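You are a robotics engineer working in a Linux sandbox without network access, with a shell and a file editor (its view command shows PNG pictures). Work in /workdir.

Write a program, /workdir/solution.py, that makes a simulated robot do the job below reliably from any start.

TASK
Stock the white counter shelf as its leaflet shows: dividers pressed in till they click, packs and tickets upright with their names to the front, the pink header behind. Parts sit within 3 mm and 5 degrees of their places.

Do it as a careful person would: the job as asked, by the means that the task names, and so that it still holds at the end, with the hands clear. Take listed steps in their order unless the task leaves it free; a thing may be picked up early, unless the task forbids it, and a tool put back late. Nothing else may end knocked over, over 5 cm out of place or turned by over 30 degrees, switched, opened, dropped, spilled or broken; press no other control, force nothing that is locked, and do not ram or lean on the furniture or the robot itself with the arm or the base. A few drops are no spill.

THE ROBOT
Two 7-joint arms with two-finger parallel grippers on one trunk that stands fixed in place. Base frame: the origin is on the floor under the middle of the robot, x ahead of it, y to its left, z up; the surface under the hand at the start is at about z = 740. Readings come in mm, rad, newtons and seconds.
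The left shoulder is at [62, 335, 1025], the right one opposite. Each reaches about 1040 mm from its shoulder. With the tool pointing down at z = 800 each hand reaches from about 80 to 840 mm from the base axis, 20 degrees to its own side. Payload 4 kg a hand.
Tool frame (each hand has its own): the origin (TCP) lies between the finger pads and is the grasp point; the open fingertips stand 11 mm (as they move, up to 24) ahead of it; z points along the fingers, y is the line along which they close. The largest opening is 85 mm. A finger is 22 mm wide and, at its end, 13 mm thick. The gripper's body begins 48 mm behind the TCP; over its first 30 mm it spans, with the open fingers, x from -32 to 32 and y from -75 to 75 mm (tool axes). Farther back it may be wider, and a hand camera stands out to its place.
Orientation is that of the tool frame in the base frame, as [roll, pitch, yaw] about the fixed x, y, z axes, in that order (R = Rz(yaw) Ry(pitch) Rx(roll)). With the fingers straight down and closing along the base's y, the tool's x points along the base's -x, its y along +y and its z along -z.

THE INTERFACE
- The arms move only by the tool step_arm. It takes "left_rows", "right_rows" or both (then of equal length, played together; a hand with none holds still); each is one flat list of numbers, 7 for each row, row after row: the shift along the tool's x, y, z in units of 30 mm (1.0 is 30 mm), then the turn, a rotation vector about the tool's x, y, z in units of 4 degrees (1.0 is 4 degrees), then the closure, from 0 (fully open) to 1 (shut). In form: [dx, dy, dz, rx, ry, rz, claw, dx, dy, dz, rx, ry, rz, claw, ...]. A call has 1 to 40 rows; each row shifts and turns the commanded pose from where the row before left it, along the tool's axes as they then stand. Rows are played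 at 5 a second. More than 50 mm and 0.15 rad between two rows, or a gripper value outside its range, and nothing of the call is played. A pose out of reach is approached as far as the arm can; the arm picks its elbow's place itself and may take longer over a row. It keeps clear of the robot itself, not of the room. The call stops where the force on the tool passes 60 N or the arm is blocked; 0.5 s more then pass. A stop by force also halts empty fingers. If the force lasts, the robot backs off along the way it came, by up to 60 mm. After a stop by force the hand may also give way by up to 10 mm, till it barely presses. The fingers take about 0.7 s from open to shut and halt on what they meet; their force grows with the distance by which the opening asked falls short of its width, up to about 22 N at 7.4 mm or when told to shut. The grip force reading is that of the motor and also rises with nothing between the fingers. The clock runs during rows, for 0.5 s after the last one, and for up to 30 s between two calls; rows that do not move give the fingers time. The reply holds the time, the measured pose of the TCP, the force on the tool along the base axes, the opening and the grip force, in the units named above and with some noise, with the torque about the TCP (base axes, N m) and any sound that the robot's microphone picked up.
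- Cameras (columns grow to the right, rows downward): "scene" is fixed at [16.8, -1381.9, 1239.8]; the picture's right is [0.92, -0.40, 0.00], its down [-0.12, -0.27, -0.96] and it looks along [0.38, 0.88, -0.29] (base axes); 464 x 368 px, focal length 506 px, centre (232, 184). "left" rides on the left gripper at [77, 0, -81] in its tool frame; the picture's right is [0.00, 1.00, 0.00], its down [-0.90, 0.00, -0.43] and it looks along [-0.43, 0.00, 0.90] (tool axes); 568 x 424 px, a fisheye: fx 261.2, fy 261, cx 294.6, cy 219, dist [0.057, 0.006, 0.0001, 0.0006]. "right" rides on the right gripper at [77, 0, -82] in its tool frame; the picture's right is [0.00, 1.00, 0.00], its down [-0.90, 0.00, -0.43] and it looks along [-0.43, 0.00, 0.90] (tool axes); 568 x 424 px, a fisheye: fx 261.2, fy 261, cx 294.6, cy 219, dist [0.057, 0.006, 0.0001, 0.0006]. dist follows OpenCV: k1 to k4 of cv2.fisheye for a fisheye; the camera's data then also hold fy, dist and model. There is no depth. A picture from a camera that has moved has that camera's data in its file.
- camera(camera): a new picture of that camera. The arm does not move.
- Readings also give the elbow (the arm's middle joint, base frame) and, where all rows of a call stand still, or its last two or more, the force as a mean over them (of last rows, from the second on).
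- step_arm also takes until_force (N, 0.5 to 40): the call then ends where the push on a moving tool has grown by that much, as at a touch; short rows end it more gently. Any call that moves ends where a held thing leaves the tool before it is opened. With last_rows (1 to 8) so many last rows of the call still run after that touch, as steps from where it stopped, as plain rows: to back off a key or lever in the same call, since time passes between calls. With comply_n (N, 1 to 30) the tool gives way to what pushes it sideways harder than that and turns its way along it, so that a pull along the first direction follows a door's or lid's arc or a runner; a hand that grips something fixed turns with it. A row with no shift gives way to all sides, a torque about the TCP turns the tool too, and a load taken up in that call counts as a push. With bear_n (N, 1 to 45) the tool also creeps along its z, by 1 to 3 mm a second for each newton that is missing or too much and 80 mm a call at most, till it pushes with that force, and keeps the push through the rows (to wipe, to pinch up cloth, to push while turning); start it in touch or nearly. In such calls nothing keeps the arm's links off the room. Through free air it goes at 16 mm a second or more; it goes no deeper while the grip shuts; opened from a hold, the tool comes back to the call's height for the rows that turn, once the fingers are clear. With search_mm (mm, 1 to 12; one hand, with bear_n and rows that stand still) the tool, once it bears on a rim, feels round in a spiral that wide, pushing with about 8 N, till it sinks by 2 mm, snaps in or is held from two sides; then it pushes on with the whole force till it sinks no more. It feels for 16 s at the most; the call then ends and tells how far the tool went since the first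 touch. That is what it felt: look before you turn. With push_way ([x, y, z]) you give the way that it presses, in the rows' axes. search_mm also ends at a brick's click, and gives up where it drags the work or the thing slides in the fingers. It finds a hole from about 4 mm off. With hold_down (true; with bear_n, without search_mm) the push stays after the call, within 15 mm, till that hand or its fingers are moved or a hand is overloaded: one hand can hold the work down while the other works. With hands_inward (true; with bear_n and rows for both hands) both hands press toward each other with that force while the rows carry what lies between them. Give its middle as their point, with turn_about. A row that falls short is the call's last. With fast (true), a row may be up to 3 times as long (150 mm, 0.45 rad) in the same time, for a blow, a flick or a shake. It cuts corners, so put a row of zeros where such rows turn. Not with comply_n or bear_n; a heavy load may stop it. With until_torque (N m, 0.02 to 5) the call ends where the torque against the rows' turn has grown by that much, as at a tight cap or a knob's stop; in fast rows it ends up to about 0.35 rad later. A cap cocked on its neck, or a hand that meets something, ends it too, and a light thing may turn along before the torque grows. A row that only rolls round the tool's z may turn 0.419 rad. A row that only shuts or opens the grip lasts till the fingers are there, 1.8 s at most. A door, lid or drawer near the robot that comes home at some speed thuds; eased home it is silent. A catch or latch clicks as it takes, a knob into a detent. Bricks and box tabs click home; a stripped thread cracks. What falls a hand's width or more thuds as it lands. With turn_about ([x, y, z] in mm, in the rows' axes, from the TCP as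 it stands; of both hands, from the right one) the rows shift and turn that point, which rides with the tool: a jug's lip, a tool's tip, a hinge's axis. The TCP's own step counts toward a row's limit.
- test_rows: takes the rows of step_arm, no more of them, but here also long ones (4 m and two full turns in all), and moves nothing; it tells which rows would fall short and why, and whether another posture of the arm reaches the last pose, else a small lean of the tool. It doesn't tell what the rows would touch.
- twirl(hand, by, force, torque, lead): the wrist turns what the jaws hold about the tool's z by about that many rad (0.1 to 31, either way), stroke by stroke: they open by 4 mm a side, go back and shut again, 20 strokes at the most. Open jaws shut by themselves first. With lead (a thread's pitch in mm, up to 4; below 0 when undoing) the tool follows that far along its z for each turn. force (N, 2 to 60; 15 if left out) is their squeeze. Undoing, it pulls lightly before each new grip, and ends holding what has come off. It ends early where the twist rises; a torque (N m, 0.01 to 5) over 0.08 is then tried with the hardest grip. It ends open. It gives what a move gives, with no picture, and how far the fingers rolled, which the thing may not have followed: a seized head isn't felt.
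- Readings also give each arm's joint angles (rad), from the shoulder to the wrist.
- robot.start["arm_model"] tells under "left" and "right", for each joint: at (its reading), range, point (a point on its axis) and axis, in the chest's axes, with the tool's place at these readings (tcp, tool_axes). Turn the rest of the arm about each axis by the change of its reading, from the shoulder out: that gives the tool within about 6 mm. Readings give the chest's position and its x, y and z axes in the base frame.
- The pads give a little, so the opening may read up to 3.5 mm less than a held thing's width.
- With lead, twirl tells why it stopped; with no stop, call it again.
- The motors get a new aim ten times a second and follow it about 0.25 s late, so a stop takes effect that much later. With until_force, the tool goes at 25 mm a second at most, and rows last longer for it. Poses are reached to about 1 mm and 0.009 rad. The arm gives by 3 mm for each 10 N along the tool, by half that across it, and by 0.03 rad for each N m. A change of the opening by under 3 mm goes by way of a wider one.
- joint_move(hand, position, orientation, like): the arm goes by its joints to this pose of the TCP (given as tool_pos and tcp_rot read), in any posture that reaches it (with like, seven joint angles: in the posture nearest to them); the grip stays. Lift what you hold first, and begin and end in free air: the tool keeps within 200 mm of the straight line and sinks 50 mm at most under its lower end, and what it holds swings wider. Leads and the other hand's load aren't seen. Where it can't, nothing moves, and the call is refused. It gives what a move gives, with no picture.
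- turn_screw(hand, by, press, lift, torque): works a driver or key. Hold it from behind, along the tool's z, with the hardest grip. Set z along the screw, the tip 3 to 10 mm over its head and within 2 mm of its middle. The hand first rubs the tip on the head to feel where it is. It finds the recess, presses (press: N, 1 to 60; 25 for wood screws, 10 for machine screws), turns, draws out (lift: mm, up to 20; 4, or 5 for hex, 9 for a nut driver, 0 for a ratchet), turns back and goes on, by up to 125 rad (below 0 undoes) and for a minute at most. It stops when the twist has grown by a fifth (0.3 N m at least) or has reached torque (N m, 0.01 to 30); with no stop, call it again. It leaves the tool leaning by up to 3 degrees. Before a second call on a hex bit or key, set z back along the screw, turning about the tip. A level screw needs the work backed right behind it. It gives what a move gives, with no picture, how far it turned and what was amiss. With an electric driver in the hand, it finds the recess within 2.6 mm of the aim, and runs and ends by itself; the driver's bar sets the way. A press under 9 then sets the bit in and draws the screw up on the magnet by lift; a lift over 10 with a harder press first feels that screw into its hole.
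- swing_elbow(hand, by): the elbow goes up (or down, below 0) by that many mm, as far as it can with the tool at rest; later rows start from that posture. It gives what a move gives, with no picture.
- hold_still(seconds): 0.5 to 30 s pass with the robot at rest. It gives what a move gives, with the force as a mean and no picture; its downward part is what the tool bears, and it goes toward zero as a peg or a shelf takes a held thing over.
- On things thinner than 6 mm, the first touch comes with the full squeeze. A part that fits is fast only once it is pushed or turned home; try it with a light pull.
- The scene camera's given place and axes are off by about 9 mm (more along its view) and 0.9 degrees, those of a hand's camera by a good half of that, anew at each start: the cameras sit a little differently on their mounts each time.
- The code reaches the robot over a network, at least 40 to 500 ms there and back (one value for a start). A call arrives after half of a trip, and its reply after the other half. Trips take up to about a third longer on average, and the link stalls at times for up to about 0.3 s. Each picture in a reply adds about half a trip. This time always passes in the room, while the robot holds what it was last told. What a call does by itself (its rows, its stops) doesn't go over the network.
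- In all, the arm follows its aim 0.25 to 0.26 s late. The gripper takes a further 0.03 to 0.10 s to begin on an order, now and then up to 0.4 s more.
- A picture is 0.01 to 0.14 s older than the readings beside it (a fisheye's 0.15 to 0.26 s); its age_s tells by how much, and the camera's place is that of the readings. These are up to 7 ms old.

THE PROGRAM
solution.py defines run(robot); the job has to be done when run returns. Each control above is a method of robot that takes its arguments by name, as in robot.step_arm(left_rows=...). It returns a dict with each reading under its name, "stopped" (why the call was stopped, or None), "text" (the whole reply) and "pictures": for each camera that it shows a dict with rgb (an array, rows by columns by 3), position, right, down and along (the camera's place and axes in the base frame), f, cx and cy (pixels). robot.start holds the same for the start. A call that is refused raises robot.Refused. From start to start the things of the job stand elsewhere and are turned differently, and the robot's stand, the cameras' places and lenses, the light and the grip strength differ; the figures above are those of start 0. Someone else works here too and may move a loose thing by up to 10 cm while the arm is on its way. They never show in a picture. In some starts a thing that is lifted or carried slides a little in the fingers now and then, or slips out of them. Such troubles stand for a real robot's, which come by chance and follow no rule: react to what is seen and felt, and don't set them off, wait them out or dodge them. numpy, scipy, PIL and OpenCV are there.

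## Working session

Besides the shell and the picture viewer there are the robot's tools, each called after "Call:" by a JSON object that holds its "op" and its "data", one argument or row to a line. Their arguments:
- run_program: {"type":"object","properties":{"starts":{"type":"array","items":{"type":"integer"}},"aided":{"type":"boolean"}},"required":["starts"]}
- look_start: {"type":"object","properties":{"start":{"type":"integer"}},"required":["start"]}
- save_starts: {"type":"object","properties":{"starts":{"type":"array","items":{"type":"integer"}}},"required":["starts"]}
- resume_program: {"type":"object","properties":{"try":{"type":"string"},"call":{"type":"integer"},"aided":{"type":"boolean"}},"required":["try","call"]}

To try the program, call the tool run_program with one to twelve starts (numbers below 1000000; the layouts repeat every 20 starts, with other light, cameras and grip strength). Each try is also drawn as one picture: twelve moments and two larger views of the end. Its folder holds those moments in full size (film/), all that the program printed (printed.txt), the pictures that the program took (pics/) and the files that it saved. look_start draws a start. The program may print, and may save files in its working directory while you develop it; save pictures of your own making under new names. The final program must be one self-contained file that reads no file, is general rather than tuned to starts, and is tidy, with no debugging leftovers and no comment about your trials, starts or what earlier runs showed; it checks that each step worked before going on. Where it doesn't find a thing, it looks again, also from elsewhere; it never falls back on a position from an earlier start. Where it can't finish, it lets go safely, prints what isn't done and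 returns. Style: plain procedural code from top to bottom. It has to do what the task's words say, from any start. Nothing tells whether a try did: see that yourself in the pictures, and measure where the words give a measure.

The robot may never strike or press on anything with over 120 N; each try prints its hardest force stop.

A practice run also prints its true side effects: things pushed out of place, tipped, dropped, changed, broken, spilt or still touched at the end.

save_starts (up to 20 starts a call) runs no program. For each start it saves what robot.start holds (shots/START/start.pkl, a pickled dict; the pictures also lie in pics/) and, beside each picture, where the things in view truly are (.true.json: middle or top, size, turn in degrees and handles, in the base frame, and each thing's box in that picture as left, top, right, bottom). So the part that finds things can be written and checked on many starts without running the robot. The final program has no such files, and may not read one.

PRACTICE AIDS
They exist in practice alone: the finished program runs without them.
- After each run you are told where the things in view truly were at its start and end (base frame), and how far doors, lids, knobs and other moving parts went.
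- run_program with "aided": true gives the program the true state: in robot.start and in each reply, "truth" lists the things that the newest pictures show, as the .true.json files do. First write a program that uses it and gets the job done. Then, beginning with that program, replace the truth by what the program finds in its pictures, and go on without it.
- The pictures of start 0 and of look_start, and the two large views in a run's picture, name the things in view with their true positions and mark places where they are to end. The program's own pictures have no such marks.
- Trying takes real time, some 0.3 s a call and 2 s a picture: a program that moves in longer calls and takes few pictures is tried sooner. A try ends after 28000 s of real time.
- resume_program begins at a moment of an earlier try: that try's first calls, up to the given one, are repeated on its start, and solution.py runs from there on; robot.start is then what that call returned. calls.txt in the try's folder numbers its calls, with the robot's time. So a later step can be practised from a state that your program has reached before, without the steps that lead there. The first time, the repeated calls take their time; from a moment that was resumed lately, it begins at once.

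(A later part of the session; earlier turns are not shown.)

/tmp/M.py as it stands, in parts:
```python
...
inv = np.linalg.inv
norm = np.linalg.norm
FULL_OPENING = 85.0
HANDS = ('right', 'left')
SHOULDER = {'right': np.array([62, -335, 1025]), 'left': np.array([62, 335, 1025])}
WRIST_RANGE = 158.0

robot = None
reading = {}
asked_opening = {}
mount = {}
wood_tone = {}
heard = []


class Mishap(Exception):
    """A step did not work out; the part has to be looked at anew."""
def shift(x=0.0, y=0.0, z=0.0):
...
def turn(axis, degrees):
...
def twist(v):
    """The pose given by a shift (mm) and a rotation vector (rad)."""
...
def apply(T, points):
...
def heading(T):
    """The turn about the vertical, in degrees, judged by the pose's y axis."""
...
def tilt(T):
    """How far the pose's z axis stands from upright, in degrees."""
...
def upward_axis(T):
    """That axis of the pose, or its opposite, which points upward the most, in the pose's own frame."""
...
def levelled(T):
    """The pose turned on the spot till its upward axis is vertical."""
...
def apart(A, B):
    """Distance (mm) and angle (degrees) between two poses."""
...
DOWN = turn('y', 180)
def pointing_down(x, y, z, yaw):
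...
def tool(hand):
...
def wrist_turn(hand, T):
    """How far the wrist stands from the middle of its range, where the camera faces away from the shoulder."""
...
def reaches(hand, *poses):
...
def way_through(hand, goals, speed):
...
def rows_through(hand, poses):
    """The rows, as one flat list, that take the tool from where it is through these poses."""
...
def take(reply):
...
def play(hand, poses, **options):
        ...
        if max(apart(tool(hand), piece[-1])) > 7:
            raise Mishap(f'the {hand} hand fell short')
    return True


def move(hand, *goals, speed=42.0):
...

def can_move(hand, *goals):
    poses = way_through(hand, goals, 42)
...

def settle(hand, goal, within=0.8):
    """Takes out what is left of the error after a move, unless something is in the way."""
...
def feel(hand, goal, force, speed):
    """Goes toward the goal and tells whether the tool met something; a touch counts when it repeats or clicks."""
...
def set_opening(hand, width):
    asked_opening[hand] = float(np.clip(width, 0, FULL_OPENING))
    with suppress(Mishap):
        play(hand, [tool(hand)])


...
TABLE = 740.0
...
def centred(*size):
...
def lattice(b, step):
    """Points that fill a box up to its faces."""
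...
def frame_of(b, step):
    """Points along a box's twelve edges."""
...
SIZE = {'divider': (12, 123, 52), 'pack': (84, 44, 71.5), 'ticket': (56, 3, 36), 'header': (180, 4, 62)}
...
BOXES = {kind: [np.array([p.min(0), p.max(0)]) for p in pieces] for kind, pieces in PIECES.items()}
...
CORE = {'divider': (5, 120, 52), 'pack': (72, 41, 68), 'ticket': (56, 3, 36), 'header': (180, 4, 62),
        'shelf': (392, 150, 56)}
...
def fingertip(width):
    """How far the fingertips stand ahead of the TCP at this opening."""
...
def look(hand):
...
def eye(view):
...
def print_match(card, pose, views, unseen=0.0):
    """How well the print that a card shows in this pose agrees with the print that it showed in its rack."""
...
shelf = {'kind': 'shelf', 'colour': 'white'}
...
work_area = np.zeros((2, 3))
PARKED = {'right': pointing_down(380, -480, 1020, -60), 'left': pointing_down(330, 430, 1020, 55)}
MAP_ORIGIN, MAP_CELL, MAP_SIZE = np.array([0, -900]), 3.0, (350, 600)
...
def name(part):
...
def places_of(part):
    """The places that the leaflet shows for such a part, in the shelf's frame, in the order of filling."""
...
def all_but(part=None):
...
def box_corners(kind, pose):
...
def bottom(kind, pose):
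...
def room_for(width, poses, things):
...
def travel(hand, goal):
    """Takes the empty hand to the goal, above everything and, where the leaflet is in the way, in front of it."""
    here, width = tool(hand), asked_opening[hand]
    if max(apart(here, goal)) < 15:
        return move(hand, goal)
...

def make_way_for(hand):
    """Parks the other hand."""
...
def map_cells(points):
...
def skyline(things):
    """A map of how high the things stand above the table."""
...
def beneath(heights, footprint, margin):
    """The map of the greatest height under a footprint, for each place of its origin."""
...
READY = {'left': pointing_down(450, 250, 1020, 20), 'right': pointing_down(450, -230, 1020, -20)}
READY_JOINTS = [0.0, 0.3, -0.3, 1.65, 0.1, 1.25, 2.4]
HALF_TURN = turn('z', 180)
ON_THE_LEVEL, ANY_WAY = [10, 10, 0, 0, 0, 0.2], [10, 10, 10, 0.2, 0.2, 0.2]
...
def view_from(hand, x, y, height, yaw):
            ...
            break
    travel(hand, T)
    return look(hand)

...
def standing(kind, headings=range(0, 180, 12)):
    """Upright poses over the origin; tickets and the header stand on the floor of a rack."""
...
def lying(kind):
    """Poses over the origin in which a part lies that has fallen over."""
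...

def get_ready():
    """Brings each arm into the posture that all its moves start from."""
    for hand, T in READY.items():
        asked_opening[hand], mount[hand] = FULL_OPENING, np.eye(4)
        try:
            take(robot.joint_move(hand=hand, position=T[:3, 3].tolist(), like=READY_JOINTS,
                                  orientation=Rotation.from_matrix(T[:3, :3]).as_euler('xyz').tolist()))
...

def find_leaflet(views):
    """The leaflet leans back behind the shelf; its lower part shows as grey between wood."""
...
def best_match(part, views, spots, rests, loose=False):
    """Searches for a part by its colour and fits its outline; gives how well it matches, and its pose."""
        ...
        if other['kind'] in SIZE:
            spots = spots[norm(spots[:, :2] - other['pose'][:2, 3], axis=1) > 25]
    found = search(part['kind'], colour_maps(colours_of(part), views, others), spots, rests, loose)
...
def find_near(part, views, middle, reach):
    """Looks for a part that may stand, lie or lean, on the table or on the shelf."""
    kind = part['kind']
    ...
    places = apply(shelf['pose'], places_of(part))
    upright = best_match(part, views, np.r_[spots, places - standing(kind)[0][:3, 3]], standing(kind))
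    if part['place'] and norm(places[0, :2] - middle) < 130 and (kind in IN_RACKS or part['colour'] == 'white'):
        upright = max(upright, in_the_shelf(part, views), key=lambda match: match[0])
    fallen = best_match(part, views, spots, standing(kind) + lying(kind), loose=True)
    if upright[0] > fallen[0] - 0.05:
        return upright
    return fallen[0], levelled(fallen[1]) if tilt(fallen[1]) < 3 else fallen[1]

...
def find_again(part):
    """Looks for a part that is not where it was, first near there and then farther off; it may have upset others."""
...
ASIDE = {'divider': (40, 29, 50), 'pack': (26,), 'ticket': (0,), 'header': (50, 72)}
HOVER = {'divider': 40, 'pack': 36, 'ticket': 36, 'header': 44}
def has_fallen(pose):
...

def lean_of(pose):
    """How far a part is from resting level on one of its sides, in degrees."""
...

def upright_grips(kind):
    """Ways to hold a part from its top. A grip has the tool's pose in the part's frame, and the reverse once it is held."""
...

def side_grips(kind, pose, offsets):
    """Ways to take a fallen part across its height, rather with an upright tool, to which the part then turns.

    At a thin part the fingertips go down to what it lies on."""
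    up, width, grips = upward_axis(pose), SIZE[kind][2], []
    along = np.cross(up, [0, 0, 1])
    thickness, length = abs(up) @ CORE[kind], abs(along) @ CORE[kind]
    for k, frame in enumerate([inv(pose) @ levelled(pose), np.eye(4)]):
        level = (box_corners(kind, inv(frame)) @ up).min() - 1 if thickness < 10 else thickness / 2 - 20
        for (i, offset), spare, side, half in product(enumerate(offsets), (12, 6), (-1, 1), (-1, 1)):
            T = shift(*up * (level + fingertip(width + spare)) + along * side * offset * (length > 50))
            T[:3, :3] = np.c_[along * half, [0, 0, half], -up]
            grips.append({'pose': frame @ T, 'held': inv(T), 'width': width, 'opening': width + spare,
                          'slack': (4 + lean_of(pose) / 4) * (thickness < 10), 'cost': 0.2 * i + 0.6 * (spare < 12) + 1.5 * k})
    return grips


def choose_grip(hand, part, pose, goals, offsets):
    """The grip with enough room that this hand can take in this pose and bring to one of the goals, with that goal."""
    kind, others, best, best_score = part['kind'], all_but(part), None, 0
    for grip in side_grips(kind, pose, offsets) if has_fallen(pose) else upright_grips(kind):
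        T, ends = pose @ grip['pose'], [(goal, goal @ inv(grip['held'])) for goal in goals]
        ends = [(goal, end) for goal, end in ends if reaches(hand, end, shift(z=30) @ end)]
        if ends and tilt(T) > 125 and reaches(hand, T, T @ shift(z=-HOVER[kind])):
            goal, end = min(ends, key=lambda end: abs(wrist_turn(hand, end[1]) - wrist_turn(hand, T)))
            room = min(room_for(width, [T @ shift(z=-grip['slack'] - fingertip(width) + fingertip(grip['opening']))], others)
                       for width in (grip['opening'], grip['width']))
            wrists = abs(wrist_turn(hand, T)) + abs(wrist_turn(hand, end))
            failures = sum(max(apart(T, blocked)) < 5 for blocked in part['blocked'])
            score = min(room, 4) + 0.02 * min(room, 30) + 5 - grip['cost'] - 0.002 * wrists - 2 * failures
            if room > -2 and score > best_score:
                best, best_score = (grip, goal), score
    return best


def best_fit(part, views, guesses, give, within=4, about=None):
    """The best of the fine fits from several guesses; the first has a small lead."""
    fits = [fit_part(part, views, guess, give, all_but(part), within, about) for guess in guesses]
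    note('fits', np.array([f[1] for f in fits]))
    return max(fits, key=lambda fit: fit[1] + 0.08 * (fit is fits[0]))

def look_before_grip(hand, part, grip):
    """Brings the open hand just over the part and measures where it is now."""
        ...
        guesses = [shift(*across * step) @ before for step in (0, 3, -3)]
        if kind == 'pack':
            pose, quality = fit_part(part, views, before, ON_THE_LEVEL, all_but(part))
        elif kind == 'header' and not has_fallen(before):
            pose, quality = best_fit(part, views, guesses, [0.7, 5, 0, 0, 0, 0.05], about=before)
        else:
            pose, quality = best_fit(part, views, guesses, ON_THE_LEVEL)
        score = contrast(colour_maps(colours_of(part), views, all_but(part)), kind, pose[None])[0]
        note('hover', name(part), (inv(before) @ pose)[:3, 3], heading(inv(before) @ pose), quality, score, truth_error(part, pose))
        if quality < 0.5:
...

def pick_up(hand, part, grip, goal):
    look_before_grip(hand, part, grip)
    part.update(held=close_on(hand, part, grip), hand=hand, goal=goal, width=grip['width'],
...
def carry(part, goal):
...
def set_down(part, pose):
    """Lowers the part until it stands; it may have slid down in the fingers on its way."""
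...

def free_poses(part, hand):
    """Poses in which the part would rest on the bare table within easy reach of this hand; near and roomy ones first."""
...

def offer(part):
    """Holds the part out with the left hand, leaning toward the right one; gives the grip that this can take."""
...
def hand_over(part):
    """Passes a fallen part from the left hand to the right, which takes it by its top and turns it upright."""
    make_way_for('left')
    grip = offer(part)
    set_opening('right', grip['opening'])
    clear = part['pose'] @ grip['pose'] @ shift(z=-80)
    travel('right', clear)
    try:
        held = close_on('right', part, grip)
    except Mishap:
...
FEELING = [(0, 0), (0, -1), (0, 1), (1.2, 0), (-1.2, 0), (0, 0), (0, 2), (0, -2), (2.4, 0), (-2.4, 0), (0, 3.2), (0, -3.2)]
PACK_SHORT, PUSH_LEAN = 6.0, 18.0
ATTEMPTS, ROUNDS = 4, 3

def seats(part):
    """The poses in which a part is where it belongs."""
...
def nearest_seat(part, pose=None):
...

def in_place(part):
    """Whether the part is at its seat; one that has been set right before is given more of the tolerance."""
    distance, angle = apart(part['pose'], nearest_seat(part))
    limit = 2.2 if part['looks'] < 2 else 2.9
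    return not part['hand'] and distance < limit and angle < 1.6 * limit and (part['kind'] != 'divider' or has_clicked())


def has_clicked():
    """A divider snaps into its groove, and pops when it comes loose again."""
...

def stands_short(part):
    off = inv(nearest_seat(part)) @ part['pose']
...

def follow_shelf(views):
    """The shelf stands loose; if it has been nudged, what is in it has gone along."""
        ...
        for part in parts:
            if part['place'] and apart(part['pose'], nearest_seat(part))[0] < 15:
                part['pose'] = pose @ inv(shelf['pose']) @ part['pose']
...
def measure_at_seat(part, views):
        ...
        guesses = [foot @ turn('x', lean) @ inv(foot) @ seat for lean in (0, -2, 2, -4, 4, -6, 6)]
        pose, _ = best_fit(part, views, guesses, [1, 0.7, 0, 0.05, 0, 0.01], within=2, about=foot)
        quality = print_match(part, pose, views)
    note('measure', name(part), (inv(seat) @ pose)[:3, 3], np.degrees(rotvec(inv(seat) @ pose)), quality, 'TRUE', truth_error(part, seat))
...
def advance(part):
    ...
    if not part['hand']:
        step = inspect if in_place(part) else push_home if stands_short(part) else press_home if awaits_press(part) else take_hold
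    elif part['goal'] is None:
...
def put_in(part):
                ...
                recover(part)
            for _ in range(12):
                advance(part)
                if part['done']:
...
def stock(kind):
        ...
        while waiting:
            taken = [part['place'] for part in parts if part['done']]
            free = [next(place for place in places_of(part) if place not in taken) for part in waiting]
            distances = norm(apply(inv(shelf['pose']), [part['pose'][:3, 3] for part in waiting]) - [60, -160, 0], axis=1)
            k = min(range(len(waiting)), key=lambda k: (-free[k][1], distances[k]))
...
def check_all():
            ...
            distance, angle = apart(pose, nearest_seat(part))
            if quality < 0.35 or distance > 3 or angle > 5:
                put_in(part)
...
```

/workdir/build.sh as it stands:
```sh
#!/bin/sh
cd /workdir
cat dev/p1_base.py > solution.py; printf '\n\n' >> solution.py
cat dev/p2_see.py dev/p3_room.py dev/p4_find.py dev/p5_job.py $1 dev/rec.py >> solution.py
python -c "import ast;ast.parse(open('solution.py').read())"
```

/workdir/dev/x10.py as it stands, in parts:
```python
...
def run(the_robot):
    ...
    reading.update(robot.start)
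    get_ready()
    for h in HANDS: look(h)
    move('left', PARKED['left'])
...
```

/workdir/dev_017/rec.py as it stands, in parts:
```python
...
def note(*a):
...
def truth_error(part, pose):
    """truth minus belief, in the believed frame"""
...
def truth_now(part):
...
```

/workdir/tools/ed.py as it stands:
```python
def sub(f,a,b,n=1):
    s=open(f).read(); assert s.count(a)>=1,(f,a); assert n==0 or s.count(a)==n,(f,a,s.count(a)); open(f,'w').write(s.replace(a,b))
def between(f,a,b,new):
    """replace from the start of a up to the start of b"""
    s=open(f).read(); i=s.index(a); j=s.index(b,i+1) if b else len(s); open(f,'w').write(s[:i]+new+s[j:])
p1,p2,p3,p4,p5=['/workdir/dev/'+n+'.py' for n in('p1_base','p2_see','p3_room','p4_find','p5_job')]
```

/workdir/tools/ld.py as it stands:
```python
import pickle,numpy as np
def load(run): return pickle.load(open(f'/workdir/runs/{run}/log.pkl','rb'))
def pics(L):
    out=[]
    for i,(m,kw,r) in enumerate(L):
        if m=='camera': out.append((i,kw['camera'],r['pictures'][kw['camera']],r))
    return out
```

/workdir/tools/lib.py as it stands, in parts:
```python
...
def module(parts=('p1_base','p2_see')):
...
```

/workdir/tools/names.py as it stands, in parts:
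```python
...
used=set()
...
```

```bash
cd /workdir; cat > tools/a_.py <<'EOF'
from ed import *
# posture
sub(p1,"WRIST_RANGE = 158.0\n","WRIST_RANGE = 158.0\nUSUAL_JOINTS = [0.0, 0.3, -0.3, 1.65, 0.1, 1.25, 2.4]\n")
sub(p1,"heard = []\n","heard = []\nwound_up = set()\n")
sub(p1,"""> 7:
            raise Mishap(f'the {hand} hand fell short')""","""> 7:
            wound_up.add(hand)
            raise Mishap(f'the {hand} hand fell short')""")
sub(p1,"def can_move(hand","""def take_posture(hand, T):
    \"\"\"Takes the empty hand to a pose in free air, with the arm in the posture that its reach is reckoned for.\"\"\"
    try:
        take(robot.joint_move(hand=hand, position=T[:3, 3].tolist(), like=USUAL_JOINTS,
                              orientation=Rotation.from_matrix(T[:3, :3]).as_euler('xyz').tolist()))
    except robot.Refused:
        move(hand, T)
    wound_up.discard(hand)


def can_move(hand""")
sub(p4,"READY_JOINTS = [0.0, 0.3, -0.3, 1.65, 0.1, 1.25, 2.4]\n","")
between(p4,"def get_ready():","def find_leaflet","")
sub(p4,"""    get_ready()
""","""    for hand, T in READY.items():
        asked_opening[hand], mount[hand] = FULL_OPENING, np.eye(4)
        take_posture(hand, T)
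""")
sub(p3,"""    here, width = tool(hand), asked_opening[hand]
""","""    if hand in wound_up:
        unwind(hand)
    here, width = tool(hand), asked_opening[hand]
""")
sub(p3,"def make_way_for(hand):","""def unwind(hand):
    \"\"\"An arm that has fallen short or passed a part over may have turned its wrist or elbow the other way round.\"\"\"
    wound_up.remove(hand)
    with suppress(Mishap):
        travel(hand, PARKED[hand])
    take_posture(hand, PARKED[hand])


def make_way_for(hand):""")
sub(p4,"""    travel(hand, T)
    return look(hand)""","""    with suppress(Mishap):
        travel(hand, T)
    return look(hand)""")
sub(p5,"""    make_way_for('left')
    grip = offer(part)""","""    make_way_for('left')
    wound_up.add('left')
    grip = offer(part)""")
sub(p5,"""    travel('right', clear)
    try:""","""    travel('right', clear)
    wound_up.add('right')
    try:""")

# grips
between(p5,"def lean_of(pose):","def upright_grips","")
between(p5,"def side_grips(","def best_fit(",'''def side_grips(kind, pose, offsets):
    """Ways to take a fallen part across its height, rather with the fingers level, to which the part then turns.

    At a thin part the fingertips go down to what it lies on."""
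    up, width, grips = upward_axis(pose), SIZE[kind][2], []
    along, lean = np.cross(up, [0, 0, 1]), np.arctan2(pose[2, 2], pose[2, :3] @ up)
    thickness, length = abs(up) @ CORE[kind], abs(along) @ CORE[kind]
    for k, frame in enumerate([twist(np.r_[0, 0, 0, along * lean]), np.eye(4)]):
        level = (box_corners(kind, inv(frame)) @ up).min() - 1 if thickness < 10 else thickness / 2 - 20
        for (i, offset), spare, side, half in product(enumerate(offsets), (12, 6), (-1, 1), (-1, 1)):
            T = shift(*up * (level + fingertip(width + spare)) + along * side * offset * (length > 50))
            T[:3, :3] = np.c_[along * half, [0, 0, half], -up]
            grips.append({'pose': frame @ T, 'held': inv(T), 'width': width, 'opening': width + spare,
                          'slack': (4 + 14 * abs(lean)) * (thickness < 10), 'cost': 0.2 * i + 0.6 * (spare < 12) + 1.5 * k})
    return grips


def usable_grips(hand, part, pose, offsets):
    """The grips that this hand can reach and has room for with the part in this pose, each with a score."""
    kind, others, usable = part['kind'], all_but(part), []
    for grip in side_grips(kind, pose, offsets) if has_fallen(pose) else upright_grips(kind):
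        T = pose @ grip['pose']
        if tilt(T) > 125 and reaches(hand, T, T @ shift(z=-HOVER[kind])):
            room = min(room_for(width, [T @ shift(z=-grip['slack'] - fingertip(width) + fingertip(grip['opening']))], others)
                       for width in (grip['opening'], grip['width']))
            failures = sum(max(apart(T, blocked)) < 5 for blocked in part['blocked'])
            score = min(room, 4) + 0.02 * min(room, 30) + 5 - grip['cost'] - 0.002 * abs(wrist_turn(hand, T)) - 2 * failures
            if room > -2 and score > 0:
                usable.append({**grip, 'hand': hand, 'score': score})
    return usable


def next_grip(part, pose):
    """The best grip for the part's next step, with the goal, or None.

    The right hand takes an upright part for its seat; the left hand takes a fallen one, without a goal, to pass it over."""
    if has_fallen(pose):
        choices = [(grip['score'], grip, None) for grip in usable_grips('left', part, pose, ASIDE[part['kind']])]
    else:
        choices = []
        for grip, seat in product(usable_grips('right', part, pose, None), seats(part)):
            end = seat @ inv(grip['held'])
            if reaches('right', end, shift(z=30) @ end):
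                before, after = wrist_turn('right', pose @ grip['pose']), wrist_turn('right', end)
                choices.append((grip['score'] - 0.002 * abs(after) - 0.0002 * abs(after - before), grip, seat))
    return max(choices, key=lambda choice: choice[0])[1:] if choices else None


''')
sub(p5,"""def pick_up(hand, part, grip, goal):
    look_before_grip(hand, part, grip)""","""def pick_up(part, grip, goal):
    hand = grip['hand']
    look_before_grip(hand, part, grip)""")
between(p5,"def free_poses(","def offer(",'''def free_poses(part):
    """Poses in which the part would rest on the bare table within easy reach of the next hand; near and roomy ones first."""
    kind, heights, found = part['kind'], skyline(all_but(part)), []
    spots = lattice(work_area, 15)
    spots = spots[abs(norm(spots[:, :2] - SHOULDER['left' if has_fallen(part['pose']) else 'right'][:2], axis=1) - 490) < 190]
    for angle, margin in product((0, 30, -30, 60, -60, 90, -90), (32, 14)):
        rest = turn('z', angle) @ shift(*-part['pose'][:3, 3]) @ levelled(part['pose'])
        rest = shift(z=-bottom(kind, rest)) @ rest
        free = spots[beneath(heights, box_corners(kind, rest), margin)[tuple(map_cells(spots).T)] < 1]
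        found += [(norm(spot - part['pose'][:3, 3]) + 0.3 * abs(angle) - 8 * margin, shift(*spot) @ rest) for spot in free]
    return [pose for _, pose in sorted(found, key=lambda item: item[0])[:400:2]]


def free_goal(part, grips):
    """One of these grips with a pose on the table that it can bring the part to, for a better grip there; or None."""
    for goal in free_poses(part) if grips else []:
        for grip in grips:
            T = goal @ inv(grip['held'])
            if reaches(grip['hand'], T, shift(z=40) @ T) and room_for(grip['opening'], [shift(z=7) @ T], all_but(part)) > 0:
                if next_grip(part, goal):
                    return grip, goal
                break
    return None


def choose_free_goal(part):
    """Gives the held part a goal on the table, from where it can be taken anew."""
    choice = free_goal(part, [{'hand': part['hand'], 'held': part['held'], 'opening': part['width'] + 9}])
    if not choice:
        raise Mishap(f'there is no room for the {name(part)}')
    part.update(goal=choice[1], sure=False)


def put_aside(part):
    """Sets the part down on the table; one that did not stand upright before is then looked at anew."""
    carry(part, shift(z=25) @ part['goal'])
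    set_down(part, part['goal'])
    if not part['sure']:
        find_again(part)


def drag(part, way):
    """Presses the shut fingertips lightly on the part's top and draws it along."""
    middle = part['pose'][:2, 3]
    points = apply(part['pose'], np.concatenate([lattice(b, 4) for b in BOXES[part['kind']]]))
    height = points[norm(points[:, :2] - middle, axis=1) < 15, 2].max() + fingertip(0)
    choices = [(-1, None, None)]
    for hand, yaw in product(HANDS, range(0, 360, 45)):
        T = pointing_down(*middle, height, heading(shelf['pose']) + yaw)
        room = room_for(0, [shift(*share * way) @ T for share in (0, 0.5, 1)], all_but(part))
        if room > 0 and reaches(hand, T, shift(*way) @ T, shift(z=30) @ T):
            choices.append((min(room, 8) + 3 * (hand == 'right') + (yaw % 90 == 0) - abs(wrist_turn(hand, T)) / 160, hand, T))
    _, hand, top = max(choices, key=lambda choice: choice[0])
    if not hand:
        raise Mishap(f'no hand can get at the {name(part)}')
    make_way_for(hand)
    set_opening(hand, 0)
    travel(hand, shift(z=14) @ top)
    settle(hand, shift(z=14) @ top)
    if not feel(hand, shift(z=-10) @ top, 2.5, 2):
        raise Mishap(f'the {name(part)} is not where it was')
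    start = tool(hand)
    take(robot.step_arm(**{hand + '_rows': rows_through(hand, way_through(hand, [shift(*way) @ start], 3))}, bear_n=3, comply_n=8))
    note('dragged', name(part), way, (start - top)[:3, 3], (tool(hand) - start)[:3, 3], reading[hand + '_ft_force'], truth_now(part))
    move(hand, shift(z=25) @ tool(hand), speed=6)
    part['pose'] = shift(*way) @ part['pose']


def way_out(part):
    """The shift over the table that takes the part into the open without running it into anything, or None.

    A standing card cannot be drawn along, a standing divider only lengthwise."""
    kind, pose = part['kind'], part['pose']
    solid = (skyline(all_but(part)) > bottom(kind, pose) - TABLE + 4).astype(np.uint8)
    gaps = MAP_CELL * (cv2.distanceTransform(1 - solid, cv2.DIST_L2, 3) - cv2.distanceTransform(solid, cv2.DIST_L2, 3))
    points = apply(pose, frame_of(centred(*SIZE[kind]), 6))
    angles = range(0, 360, 30) if kind == 'pack' or tilt(pose) > 10 else (90, 270) * (kind == 'divider')
    choices = []
    for angle, length in product(angles, (12, 24, 40, 60)):
        way = length * turn('z', heading(pose) + angle)[:3, 0]
        passed = gaps[tuple(map_cells(points + np.linspace(0, 1, 21)[:, None, None] * way).T)].clip(max=30).T
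        end = (pose[:3, 3] + way)[:2]
        astray = norm(end - end.clip(*work_area[:, :2]))
        if passed.min() > min(passed[0].min(), 6) - 4:
            choices.append((passed[-1].min() + passed[-1].mean() - 0.1 * length - 0.7 * astray, way))
    return max(choices, key=lambda choice: choice[0])[1] if choices else None


def take_hold(part):
    """Picks the part up for its next step or else for a better spot on the table; a hemmed-in part is first drawn out."""
    pose, aside = part['pose'], ASIDE[part['kind']]
    choice = next_grip(part, pose) if has_fallen(pose) or tilt(pose) < (0.5 if part['kind'] == 'pack' else 45) else None
    if not choice:
        grips = [grip for hand in HANDS for grip in usable_grips(hand, part, pose, (0, aside[0] / 2) + aside)]
        choice = free_goal(part, sorted(grips, key=lambda grip: -grip['score'])[:24])
    way = way_out(part) if not choice or len(part['blocked']) > 1 else None
    if way is not None:
        part['blocked'].clear()
        drag(part, way)
        find_again(part)
    elif choice:
        pick_up(part, *choice)
    else:
        raise Mishap(f'no hand can take the {name(part)}')


''')

# packs
between(p5,"def in_place(","def has_clicked",'''def in_place(part):
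    """Whether the part is at its seat; each time that it has been set right, it is given more of the tolerance."""
    distance, angle = apart(part['pose'], nearest_seat(part))
    limit = np.clip(1.4 + 0.4 * part['looks'], 1.8, 2.8)
    return not part['hand'] and distance < limit and angle < limit + 1.7 and (part['kind'] != 'divider' or has_clicked())


''')
between(p5,"def stands_short(","def follow_shelf(",'''def stands_near(part):
    off = inv(nearest_seat(part)) @ part['pose']
    return part['kind'] == 'pack' and (abs(off[:3, 3]) < [8, 13, 2]).all() and tilt(off) < 5 and abs(heading(off)) < 10


def set_right(part):
    """A pack that stands short of its seat is pushed, low on its front; any other near it is drawn there by its top."""
    seat = seats(part)[0]
    du, dv = (inv(seat) @ part['pose'])[:2, 3]
    before = seat @ shift(y=dv - 7) @ PUSHING
    if abs(du) < 1.3 + abs(dv) / 6 and dv < 1 and room_for(26, [before], all_but(part)) > -1:
        push_home(part, before)
    else:
        drag(part, seat[:3, :2] @ [-du, -1.3 * dv])
    part['pose'] = seat


def push_home(part, before):
    hand, seat = 'right', seats(part)[0]
    make_way_for(hand)
    set_opening(hand, 26)
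    travel(hand, shift(z=25) @ before)
    stuck = feel(hand, before, 5, 5)
    for short in (1.2, 0.3):
        if not stuck and (inv(seat) @ tool(hand) @ inv(PUSHING))[1, 3] < -0.9:
            stuck = feel(hand, seat @ shift(y=-short) @ PUSHING, 6, 1.5)
    note('pushed', name(part), stuck, (inv(seat) @ tool(hand) @ inv(PUSHING))[:3, 3], truth_error(part, seat))
    move(hand, shift(z=max(0, (tool(hand) - before)[2, 3])) @ before, shift(z=70) @ before, speed=15)
    if stuck:
        raise Mishap(f'the fingers met something at the {name(part)}')


''')
sub(p5,"PACK_SHORT, PUSH_LEAN = 6.0, 18.0\n","""PACK_SHORT = 6.0
# The tool's pose in a pack's frame when both fingertips push on its front.
PUSHING = shift(0, -22, -18) @ turn('x', 18) @ turn('z', -90) @ DOWN @ shift(-11, 0, -fingertip(26))
""")
sub(p5,"push_home if stands_short(part)","set_right if stands_near(part)")
sub(p5,"            for _ in range(12):\n                advance","            for _ in range(20):\n                advance")
sub(p5,"""        pose, _ = best_fit(part, views, guesses, [1, 0.7, 0, 0.05, 0, 0.01], within=2, about=foot)
        quality = print_match(part, pose, views)""","""        pose, quality = best_fit(part, views, guesses, [1, 0.7, 0, 0.05, 0, 0.01], within=2, about=foot)
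        quality = print_match(part, pose, views, unseen=quality * (part['kind'] == 'header'))""")
sub(p5,"""            taken = [part['place'] for part in parts if part['done']]
            free = [next(place for place in places_of(part) if place not in taken) for part in waiting]
""","""            taken = [part['place'] for part in parts if is_in_shelf(part)]
            free = [part['place'] if is_in_shelf(part) else next(place for place in places_of(part) if place not in taken)
                    for part in waiting]
""")
sub(p5,"def in_place(part):","""def is_in_shelf(part):
    return bool(part['place']) and apart(part['pose'], nearest_seat(part))[0] < 15


def in_place(part):""")
sub(p5,"if part['place'] and apart(part['pose'], nearest_seat(part))[0] < 15:","if is_in_shelf(part):")
sub(p5,"if quality < 0.35 or distance > 3 or angle > 5:","if quality < 0.35 or distance > 2.4 or angle > 4:")

# finding
sub(p4,'''"""Looks for a part that may stand, lie or lean, on the table or on the shelf."""''','''"""Looks for a part that may stand, lie or lean, on the table, in the shelf or on top of other things."""''')
sub(p4,"""    fallen = best_match(part, views, spots, standing(kind) + lying(kind), loose=True)
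    if upright[0] > fallen[0] - 0.05:
        return upright
""","""    if kind == 'pack':
        upright = max(upright, best_match(part, views, spots, lying(kind)), key=lambda match: match[0])
    rise = np.outer(TABLE + skyline(all_but(part))[tuple(map_cells(spots).T)] - spots[:, 2], [0, 0, 1])
    raised = [(spots + share * rise)[(25 < rise[:, 2]) & (rise[:, 2] < 100)] for share in (0.5, 1)]
    fallen = best_match(part, views, np.concatenate([spots, *raised]), standing(kind) + lying(kind), loose=True)
    if upright[0] > fallen[0] - 0.05:
        return upright
""")
sub(p4,"upright = best_match(part, views, np.r_","level = best_match(part, views, np.r_")
sub(p4,"upright = max(upright, ","level = max(level, ",2)
sub(p4,"""    if upright[0] > fallen[0] - 0.05:
        return upright
    return fallen[0], levelled(fallen[1]) if tilt(fallen[1]) < 3 else fallen[1]""","""    if level[0] > loose[0] - 0.05:
        return level
    return loose[0], levelled(loose[1]) if tilt(loose[1]) < 3 else loose[1]""")
sub(p4,"    fallen = best_match(","    loose = best_match(")
sub(p4,"""            spots = spots[norm(spots[:, :2] - other['pose'][:2, 3], axis=1) > 25]""","""            spots = spots[(norm(spots[:, :2] - other['pose'][:2, 3], axis=1) > 25) | (spots[:, 2] > other['pose'][2, 3] + 20)]""")
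sub(p4,"(spots + share * rise)[(25 < rise[:, 2]) & (rise[:, 2] < 100)] for share in (0.5, 1)","(spots + fraction * rise)[(25 < rise[:, 2]) & (rise[:, 2] < 100)] for fraction in (0.5, 1)")
sub(p5,"[shift(*share * way) @ T for share in (0, 0.5, 1)]","[shift(*fraction * way) @ T for fraction in (0, 0.5, 1)]")
EOF
cd tools; python a_.py; cd ..; ./build.sh; python tools/names.py
cat > tools/t27.py <<'EOF'
from lib import *
import time
M=module(ALL);N=[];M.note=lambda *a:N.append(a)
L,V,S=state(M,'017_start18');S,P=world(M,'017_start18')
part=[p for p in P if p['kind']=='pack' and p['colour']=='black' and p['pose'][1,3]>0][0]
for p in P:
    if p['kind']=='divider' or p['kind']=='pack' and p is not part and not (p['colour']=='white' and p['pose'][1,3]>0): p['lost']=True
part.update(place=(144,-29,55.75),pose=M.shift(359,274,816))
for i in (381,401):
    vs=[v for v in V if v['i']<=i][-4:];t0=time.time();N.clear()
    m,T=M.find_near(part,vs,np.array([359,274]),130)
    print(m,T[:3,3],M.heading(T),M.tilt(T),time.time()-t0,[(round(float(n[6]),2),round(float(n[7]),2),round(float(n[5]),1)) for n in N])
cv2.imwrite('/workdir/view/a.png',np.hstack([crop(M,v,T,'pack',scale=2,half=(90,90)) for v in vs]))
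part['pose']=T
M.pick_up=lambda part,g,goal:print('pick',g['hand'],(part['pose']@g['pose'])[:3,3],g['score'],goal)
M.drag=lambda part,way:print('drag',way)
M.take_hold(part);print(M.way_out(part))
S,P=world(M,'017_start8')
D=[p for p in P if p['kind']=='divider']
for p,pl in zip([D[0],D[2]],M.places_of(D[0])): p.update(place=pl,done=True,pose=S@M.shift(*pl))
part=D[1];part.update(place=(-96,0,37),pose=pickle.load(open('/tmp/T8.pkl','rb')))
M.take_hold(part);print(M.way_out(part))
EOF
cd tools; python t27.py
```

```text
unused []
0.6778134171445123 [323.181 343.926 762.   ] 161.40016487575403 89.99999999999999 4.177026033401489 [(0.47, 0.34, 0.0), (0.58, 0.79, 90.0), (0.63, 0.52, 79.1)]
0.6752038570257868 [323.066 343.905 762.   ] 161.49041983529906 90.00000000000001 4.508598327636719 [(0.49, 0.29, 0.0), (0.58, 0.78, 90.0), (0.62, 0.54, 79.3)]
pick left [347.721 335.651 774.195] 9.41579688522467 None
[ 39.75  -44.944   0.   ]
pick left [410.637 -36.839 760.988] 9.050962804583843 None
[-31.397 -24.784   0.   ]
```

```bash
cd /workdir; ls; ls dev tools; wc -l dev/p*.py; cat build.sh
```

```text
build.sh
dev
dev_015
dev_016
dev_017
pics
runs
shots
solution.py
start0
tools
view
dev:
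p1_base.py
p2_see.py
p3_room.py
p4_find.py
p5_job.py
rec.py
x1.py
x10.py
x2.py
x3.py
x4.py
x5.py
x6.py
x7.py
x8.py
x9.py
xlib.py

tools:
a_.py
ba.py
check.py
ed.py
geo.py
h2.py
hist.py
ld.py
lib.py
mont.py
names.py
shelffit.py
shelfmeas.py
small.py
t1.py
t10.py
t11.py
t12.py
t13.py
t14.py
t15.py
t16.py
t17.py
t18.py
t19.py
t2.py
t20.py
t21.py
t22.py
t23.py
t24.py
t25.py
t26.py
t27.py
t3.py
t4.py
t5.py
t6.py
t7.py
t8.py
t9.py
truth.py
  225 dev/p1_base.py
  448 dev/p2_see.py
  149 dev/p3_room.py
  265 dev/p4_find.py
  626 dev/p5_job.py
 1713 total
#!/bin/sh
cd /workdir
cat dev/p1_base.py > solution.py; printf '\n\n' >> solution.py
cat dev/p2_see.py dev/p3_room.py dev/p4_find.py dev/p5_job.py $1 dev/rec.py >> solution.py
python -c "import ast;ast.parse(open('solution.py').read())"
```

```bash
cd /workdir; cat dev/p1_base.py
```

```text
from contextlib import suppress
from functools import lru_cache
from itertools import product

import numpy as np
import cv2
from scipy.spatial.transform import Rotation

inv = np.linalg.inv
norm = np.linalg.norm

FULL_OPENING = 85.0
HANDS = ('right', 'left')
SHOULDER = {'right': np.array([62, -335, 1025]), 'left': np.array([62, 335, 1025])}
WRIST_RANGE = 158.0
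USUAL_JOINTS = [0.0, 0.3, -0.3, 1.65, 0.1, 1.25, 2.4]

robot = None
reading = {}
asked_opening = {}
mount = {}
wood_tone = {}
heard = []
wound_up = set()


class Mishap(Exception):
    """A step did not work out; the part has to be looked at anew."""


def shift(x=0.0, y=0.0, z=0.0):
    T = np.eye(4)
    T[:3, 3] = x, y, z
    return T


def turn(axis, degrees):
    T = np.eye(4)
    T[:3, :3] = Rotation.from_euler(axis, degrees, degrees=True).as_matrix()
    return T


def twist(v):
    """The pose given by a shift (mm) and a rotation vector (rad)."""
    T = shift(*v[:3])
    T[:3, :3] = cv2.Rodrigues(np.array(v[3:6], float))[0]
    return T


def rotvec(T):
    return Rotation.from_matrix(T[:3, :3]).as_rotvec()


def apply(T, points):
    return np.asarray(points, float) @ T[:3, :3].T + T[:3, 3]


def unit(v):
    return v / (norm(v, axis=-1, keepdims=True) + 1e-9)


def heading(T):
    """The turn about the vertical, in degrees, judged by the pose's y axis."""
    return np.degrees(np.arctan2(-T[..., 0, 1], T[..., 1, 1]))


def tilt(T):
    """How far the pose's z axis stands from upright, in degrees."""
    return np.degrees(np.arccos(np.clip(T[2, 2], -1, 1)))


def upward_axis(T):
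    """That axis of the pose, or its opposite, which points upward the most, in the pose's own frame."""
    k = abs(T[2, :3]).argmax()
    return np.eye(3)[k] * np.sign(T[2, k])


def levelled(T):
    """The pose turned on the spot till its upward axis is vertical."""
    up = T[:3, :3] @ upward_axis(T)
    tip = twist(np.r_[0, 0, 0, unit(np.cross(up, [0, 0, 1])) * np.arccos(min(up[2], 1))])
    return shift(*T[:3, 3]) @ tip @ shift(*-T[:3, 3]) @ T


def apart(A, B):
    """Distance (mm) and angle (degrees) between two poses."""
    return norm(A[:3, 3] - B[:3, 3]), np.degrees(norm(rotvec(inv(A) @ B)))


DOWN = turn('y', 180)


def pointing_down(x, y, z, yaw):
    return shift(x, y, z) @ turn('z', yaw) @ DOWN


def tool(hand):
    T = shift(*reading[hand + '_tool_pos'])
    T[:3, :3] = Rotation.from_euler('xyz', reading[hand + '_tcp_rot']).as_matrix()
    return T


def opening(hand):
    return reading[hand + '_gripper_width']


def bearing(hand, T):
    return np.degrees(np.arctan2(T[..., 1, 3] - SHOULDER[hand][1], T[..., 0, 3] - SHOULDER[hand][0]))


def wrist_turn(hand, T):
    """How far the wrist stands from the middle of its range, where the camera faces away from the shoulder."""
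    return (heading(T) - bearing(hand, T)) % 360 - 180


def extension(hand, T):
    return norm(T[..., :3, 3] - 309.5 * T[..., :3, 2] - SHOULDER[hand], axis=-1)


def in_reach(hand, T):
    return (256 < extension(hand, T)) & (extension(hand, T) < 722) & (abs(wrist_turn(hand, T)) < WRIST_RANGE)


def reaches(hand, *poses):
    return in_reach(hand, np.array(poses)).all()


def stretch(hand, A, B, speed):
    """Poses, one a row, that lead straight from A to B and start and end gently."""
    yaw_a, yaw_b = (bearing(hand, T) + wrist_turn(hand, T) for T in (A, B))
    lean_a, lean_b = turn('z', -yaw_a) @ A, turn('z', -yaw_b) @ B
    lean = rotvec(inv(lean_a) @ lean_b)
    length = max(norm(B[:3, 3] - A[:3, 3]), 320 * (np.radians(abs(yaw_b - yaw_a)) + norm(lean)))
    sizes = np.ones(1)
    while sizes.sum() < length:
        k = np.arange(len(sizes) + 1)
        sizes = np.minimum(speed, np.minimum(6 * 2.0 ** k, 1.5 * 2.0 ** k[::-1]))
    poses = []
    for s in np.cumsum(sizes) / sizes.sum():
        T = turn('z', yaw_a + s * (yaw_b - yaw_a)) @ lean_a @ twist(np.r_[0, 0, 0, s * lean])
        T[:3, 3] = A[:3, 3] + s * (B[:3, 3] - A[:3, 3])
        poses.append(T)
    return poses


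def way_through(hand, goals, speed):
    poses = [tool(hand)]
    for goal in goals:
        poses += stretch(hand, poses[-1], goal, speed)
    return poses[1:]


def rows_through(hand, poses):
    """The rows, as one flat list, that take the tool from where it is through these poses."""
    rows = []
    for A, B in zip([tool(hand)] + poses, poses):
        step = inv(A) @ B
        rows += [*(step[:3, 3] / 30), *(np.degrees(rotvec(step)) / 4), 1 - asked_opening[hand] / FULL_OPENING]
    return [float(value) for value in rows]


def take(reply):
    reading.update(reply)
    heard.append(str(reply.get('heard', '')))
    if 'left the tool' in (reply['stopped'] or ''):
        raise Mishap('the part slipped out of the fingers')
    return not reply['stopped']


def play(hand, poses, **options):
    """Takes the tool through these poses and tells whether nothing stopped it."""
    for i in range(0, len(poses), 39):
        piece = poses[i:i + 39]
        if not take(robot.step_arm(**{hand + '_rows': rows_through(hand, piece + piece[-1:])}, **options)):
            return False
        if max(apart(tool(hand), piece[-1])) > 7:
            wound_up.add(hand)
            raise Mishap(f'the {hand} hand fell short')
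    return True


def move(hand, *goals, speed=42.0):
    if not play(hand, way_through(hand, goals, speed)):
        raise Mishap(f'the {hand} hand was stopped')


def take_posture(hand, T):
    """Takes the empty hand to a pose in free air, with the arm in the posture that its reach is reckoned for."""
    try:
        take(robot.joint_move(hand=hand, position=T[:3, 3].tolist(), like=USUAL_JOINTS,
                              orientation=Rotation.from_matrix(T[:3, :3]).as_euler('xyz').tolist()))
    except robot.Refused:
        move(hand, T)
    wound_up.discard(hand)


def can_move(hand, *goals):
    poses = way_through(hand, goals, 42)
    return 'every row is in reach' in robot.test_rows(**{hand + '_rows': rows_through(hand, poses[::-3][:40][::-1])})['text']


def settle(hand, goal, within=0.8):
    """Takes out what is left of the error after a move, unless something is in the way."""
    for _ in range(4):
        distance, angle = apart(tool(hand), goal)
        resistance = unit((tool(hand) - goal)[:3, 3]) @ reading[hand + '_ft_force']
        if (distance > within or angle > within / 2) and resistance < 2.5:
            move(hand, goal, speed=6)


def feel(hand, goal, force, speed):
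    """Goes toward the goal and tells whether the tool met something; a touch counts when it repeats or clicks."""
    for _ in range(8):
        before = tool(hand)
        if play(hand, way_through(hand, [goal], speed), until_force=force):
            return False
        if apart(before, tool(hand))[0] < 1.2 or 'snap' in heard[-1]:
            break
    return True


def set_opening(hand, width):
    asked_opening[hand] = float(np.clip(width, 0, FULL_OPENING))
    with suppress(Mishap):
        play(hand, [tool(hand)])
```

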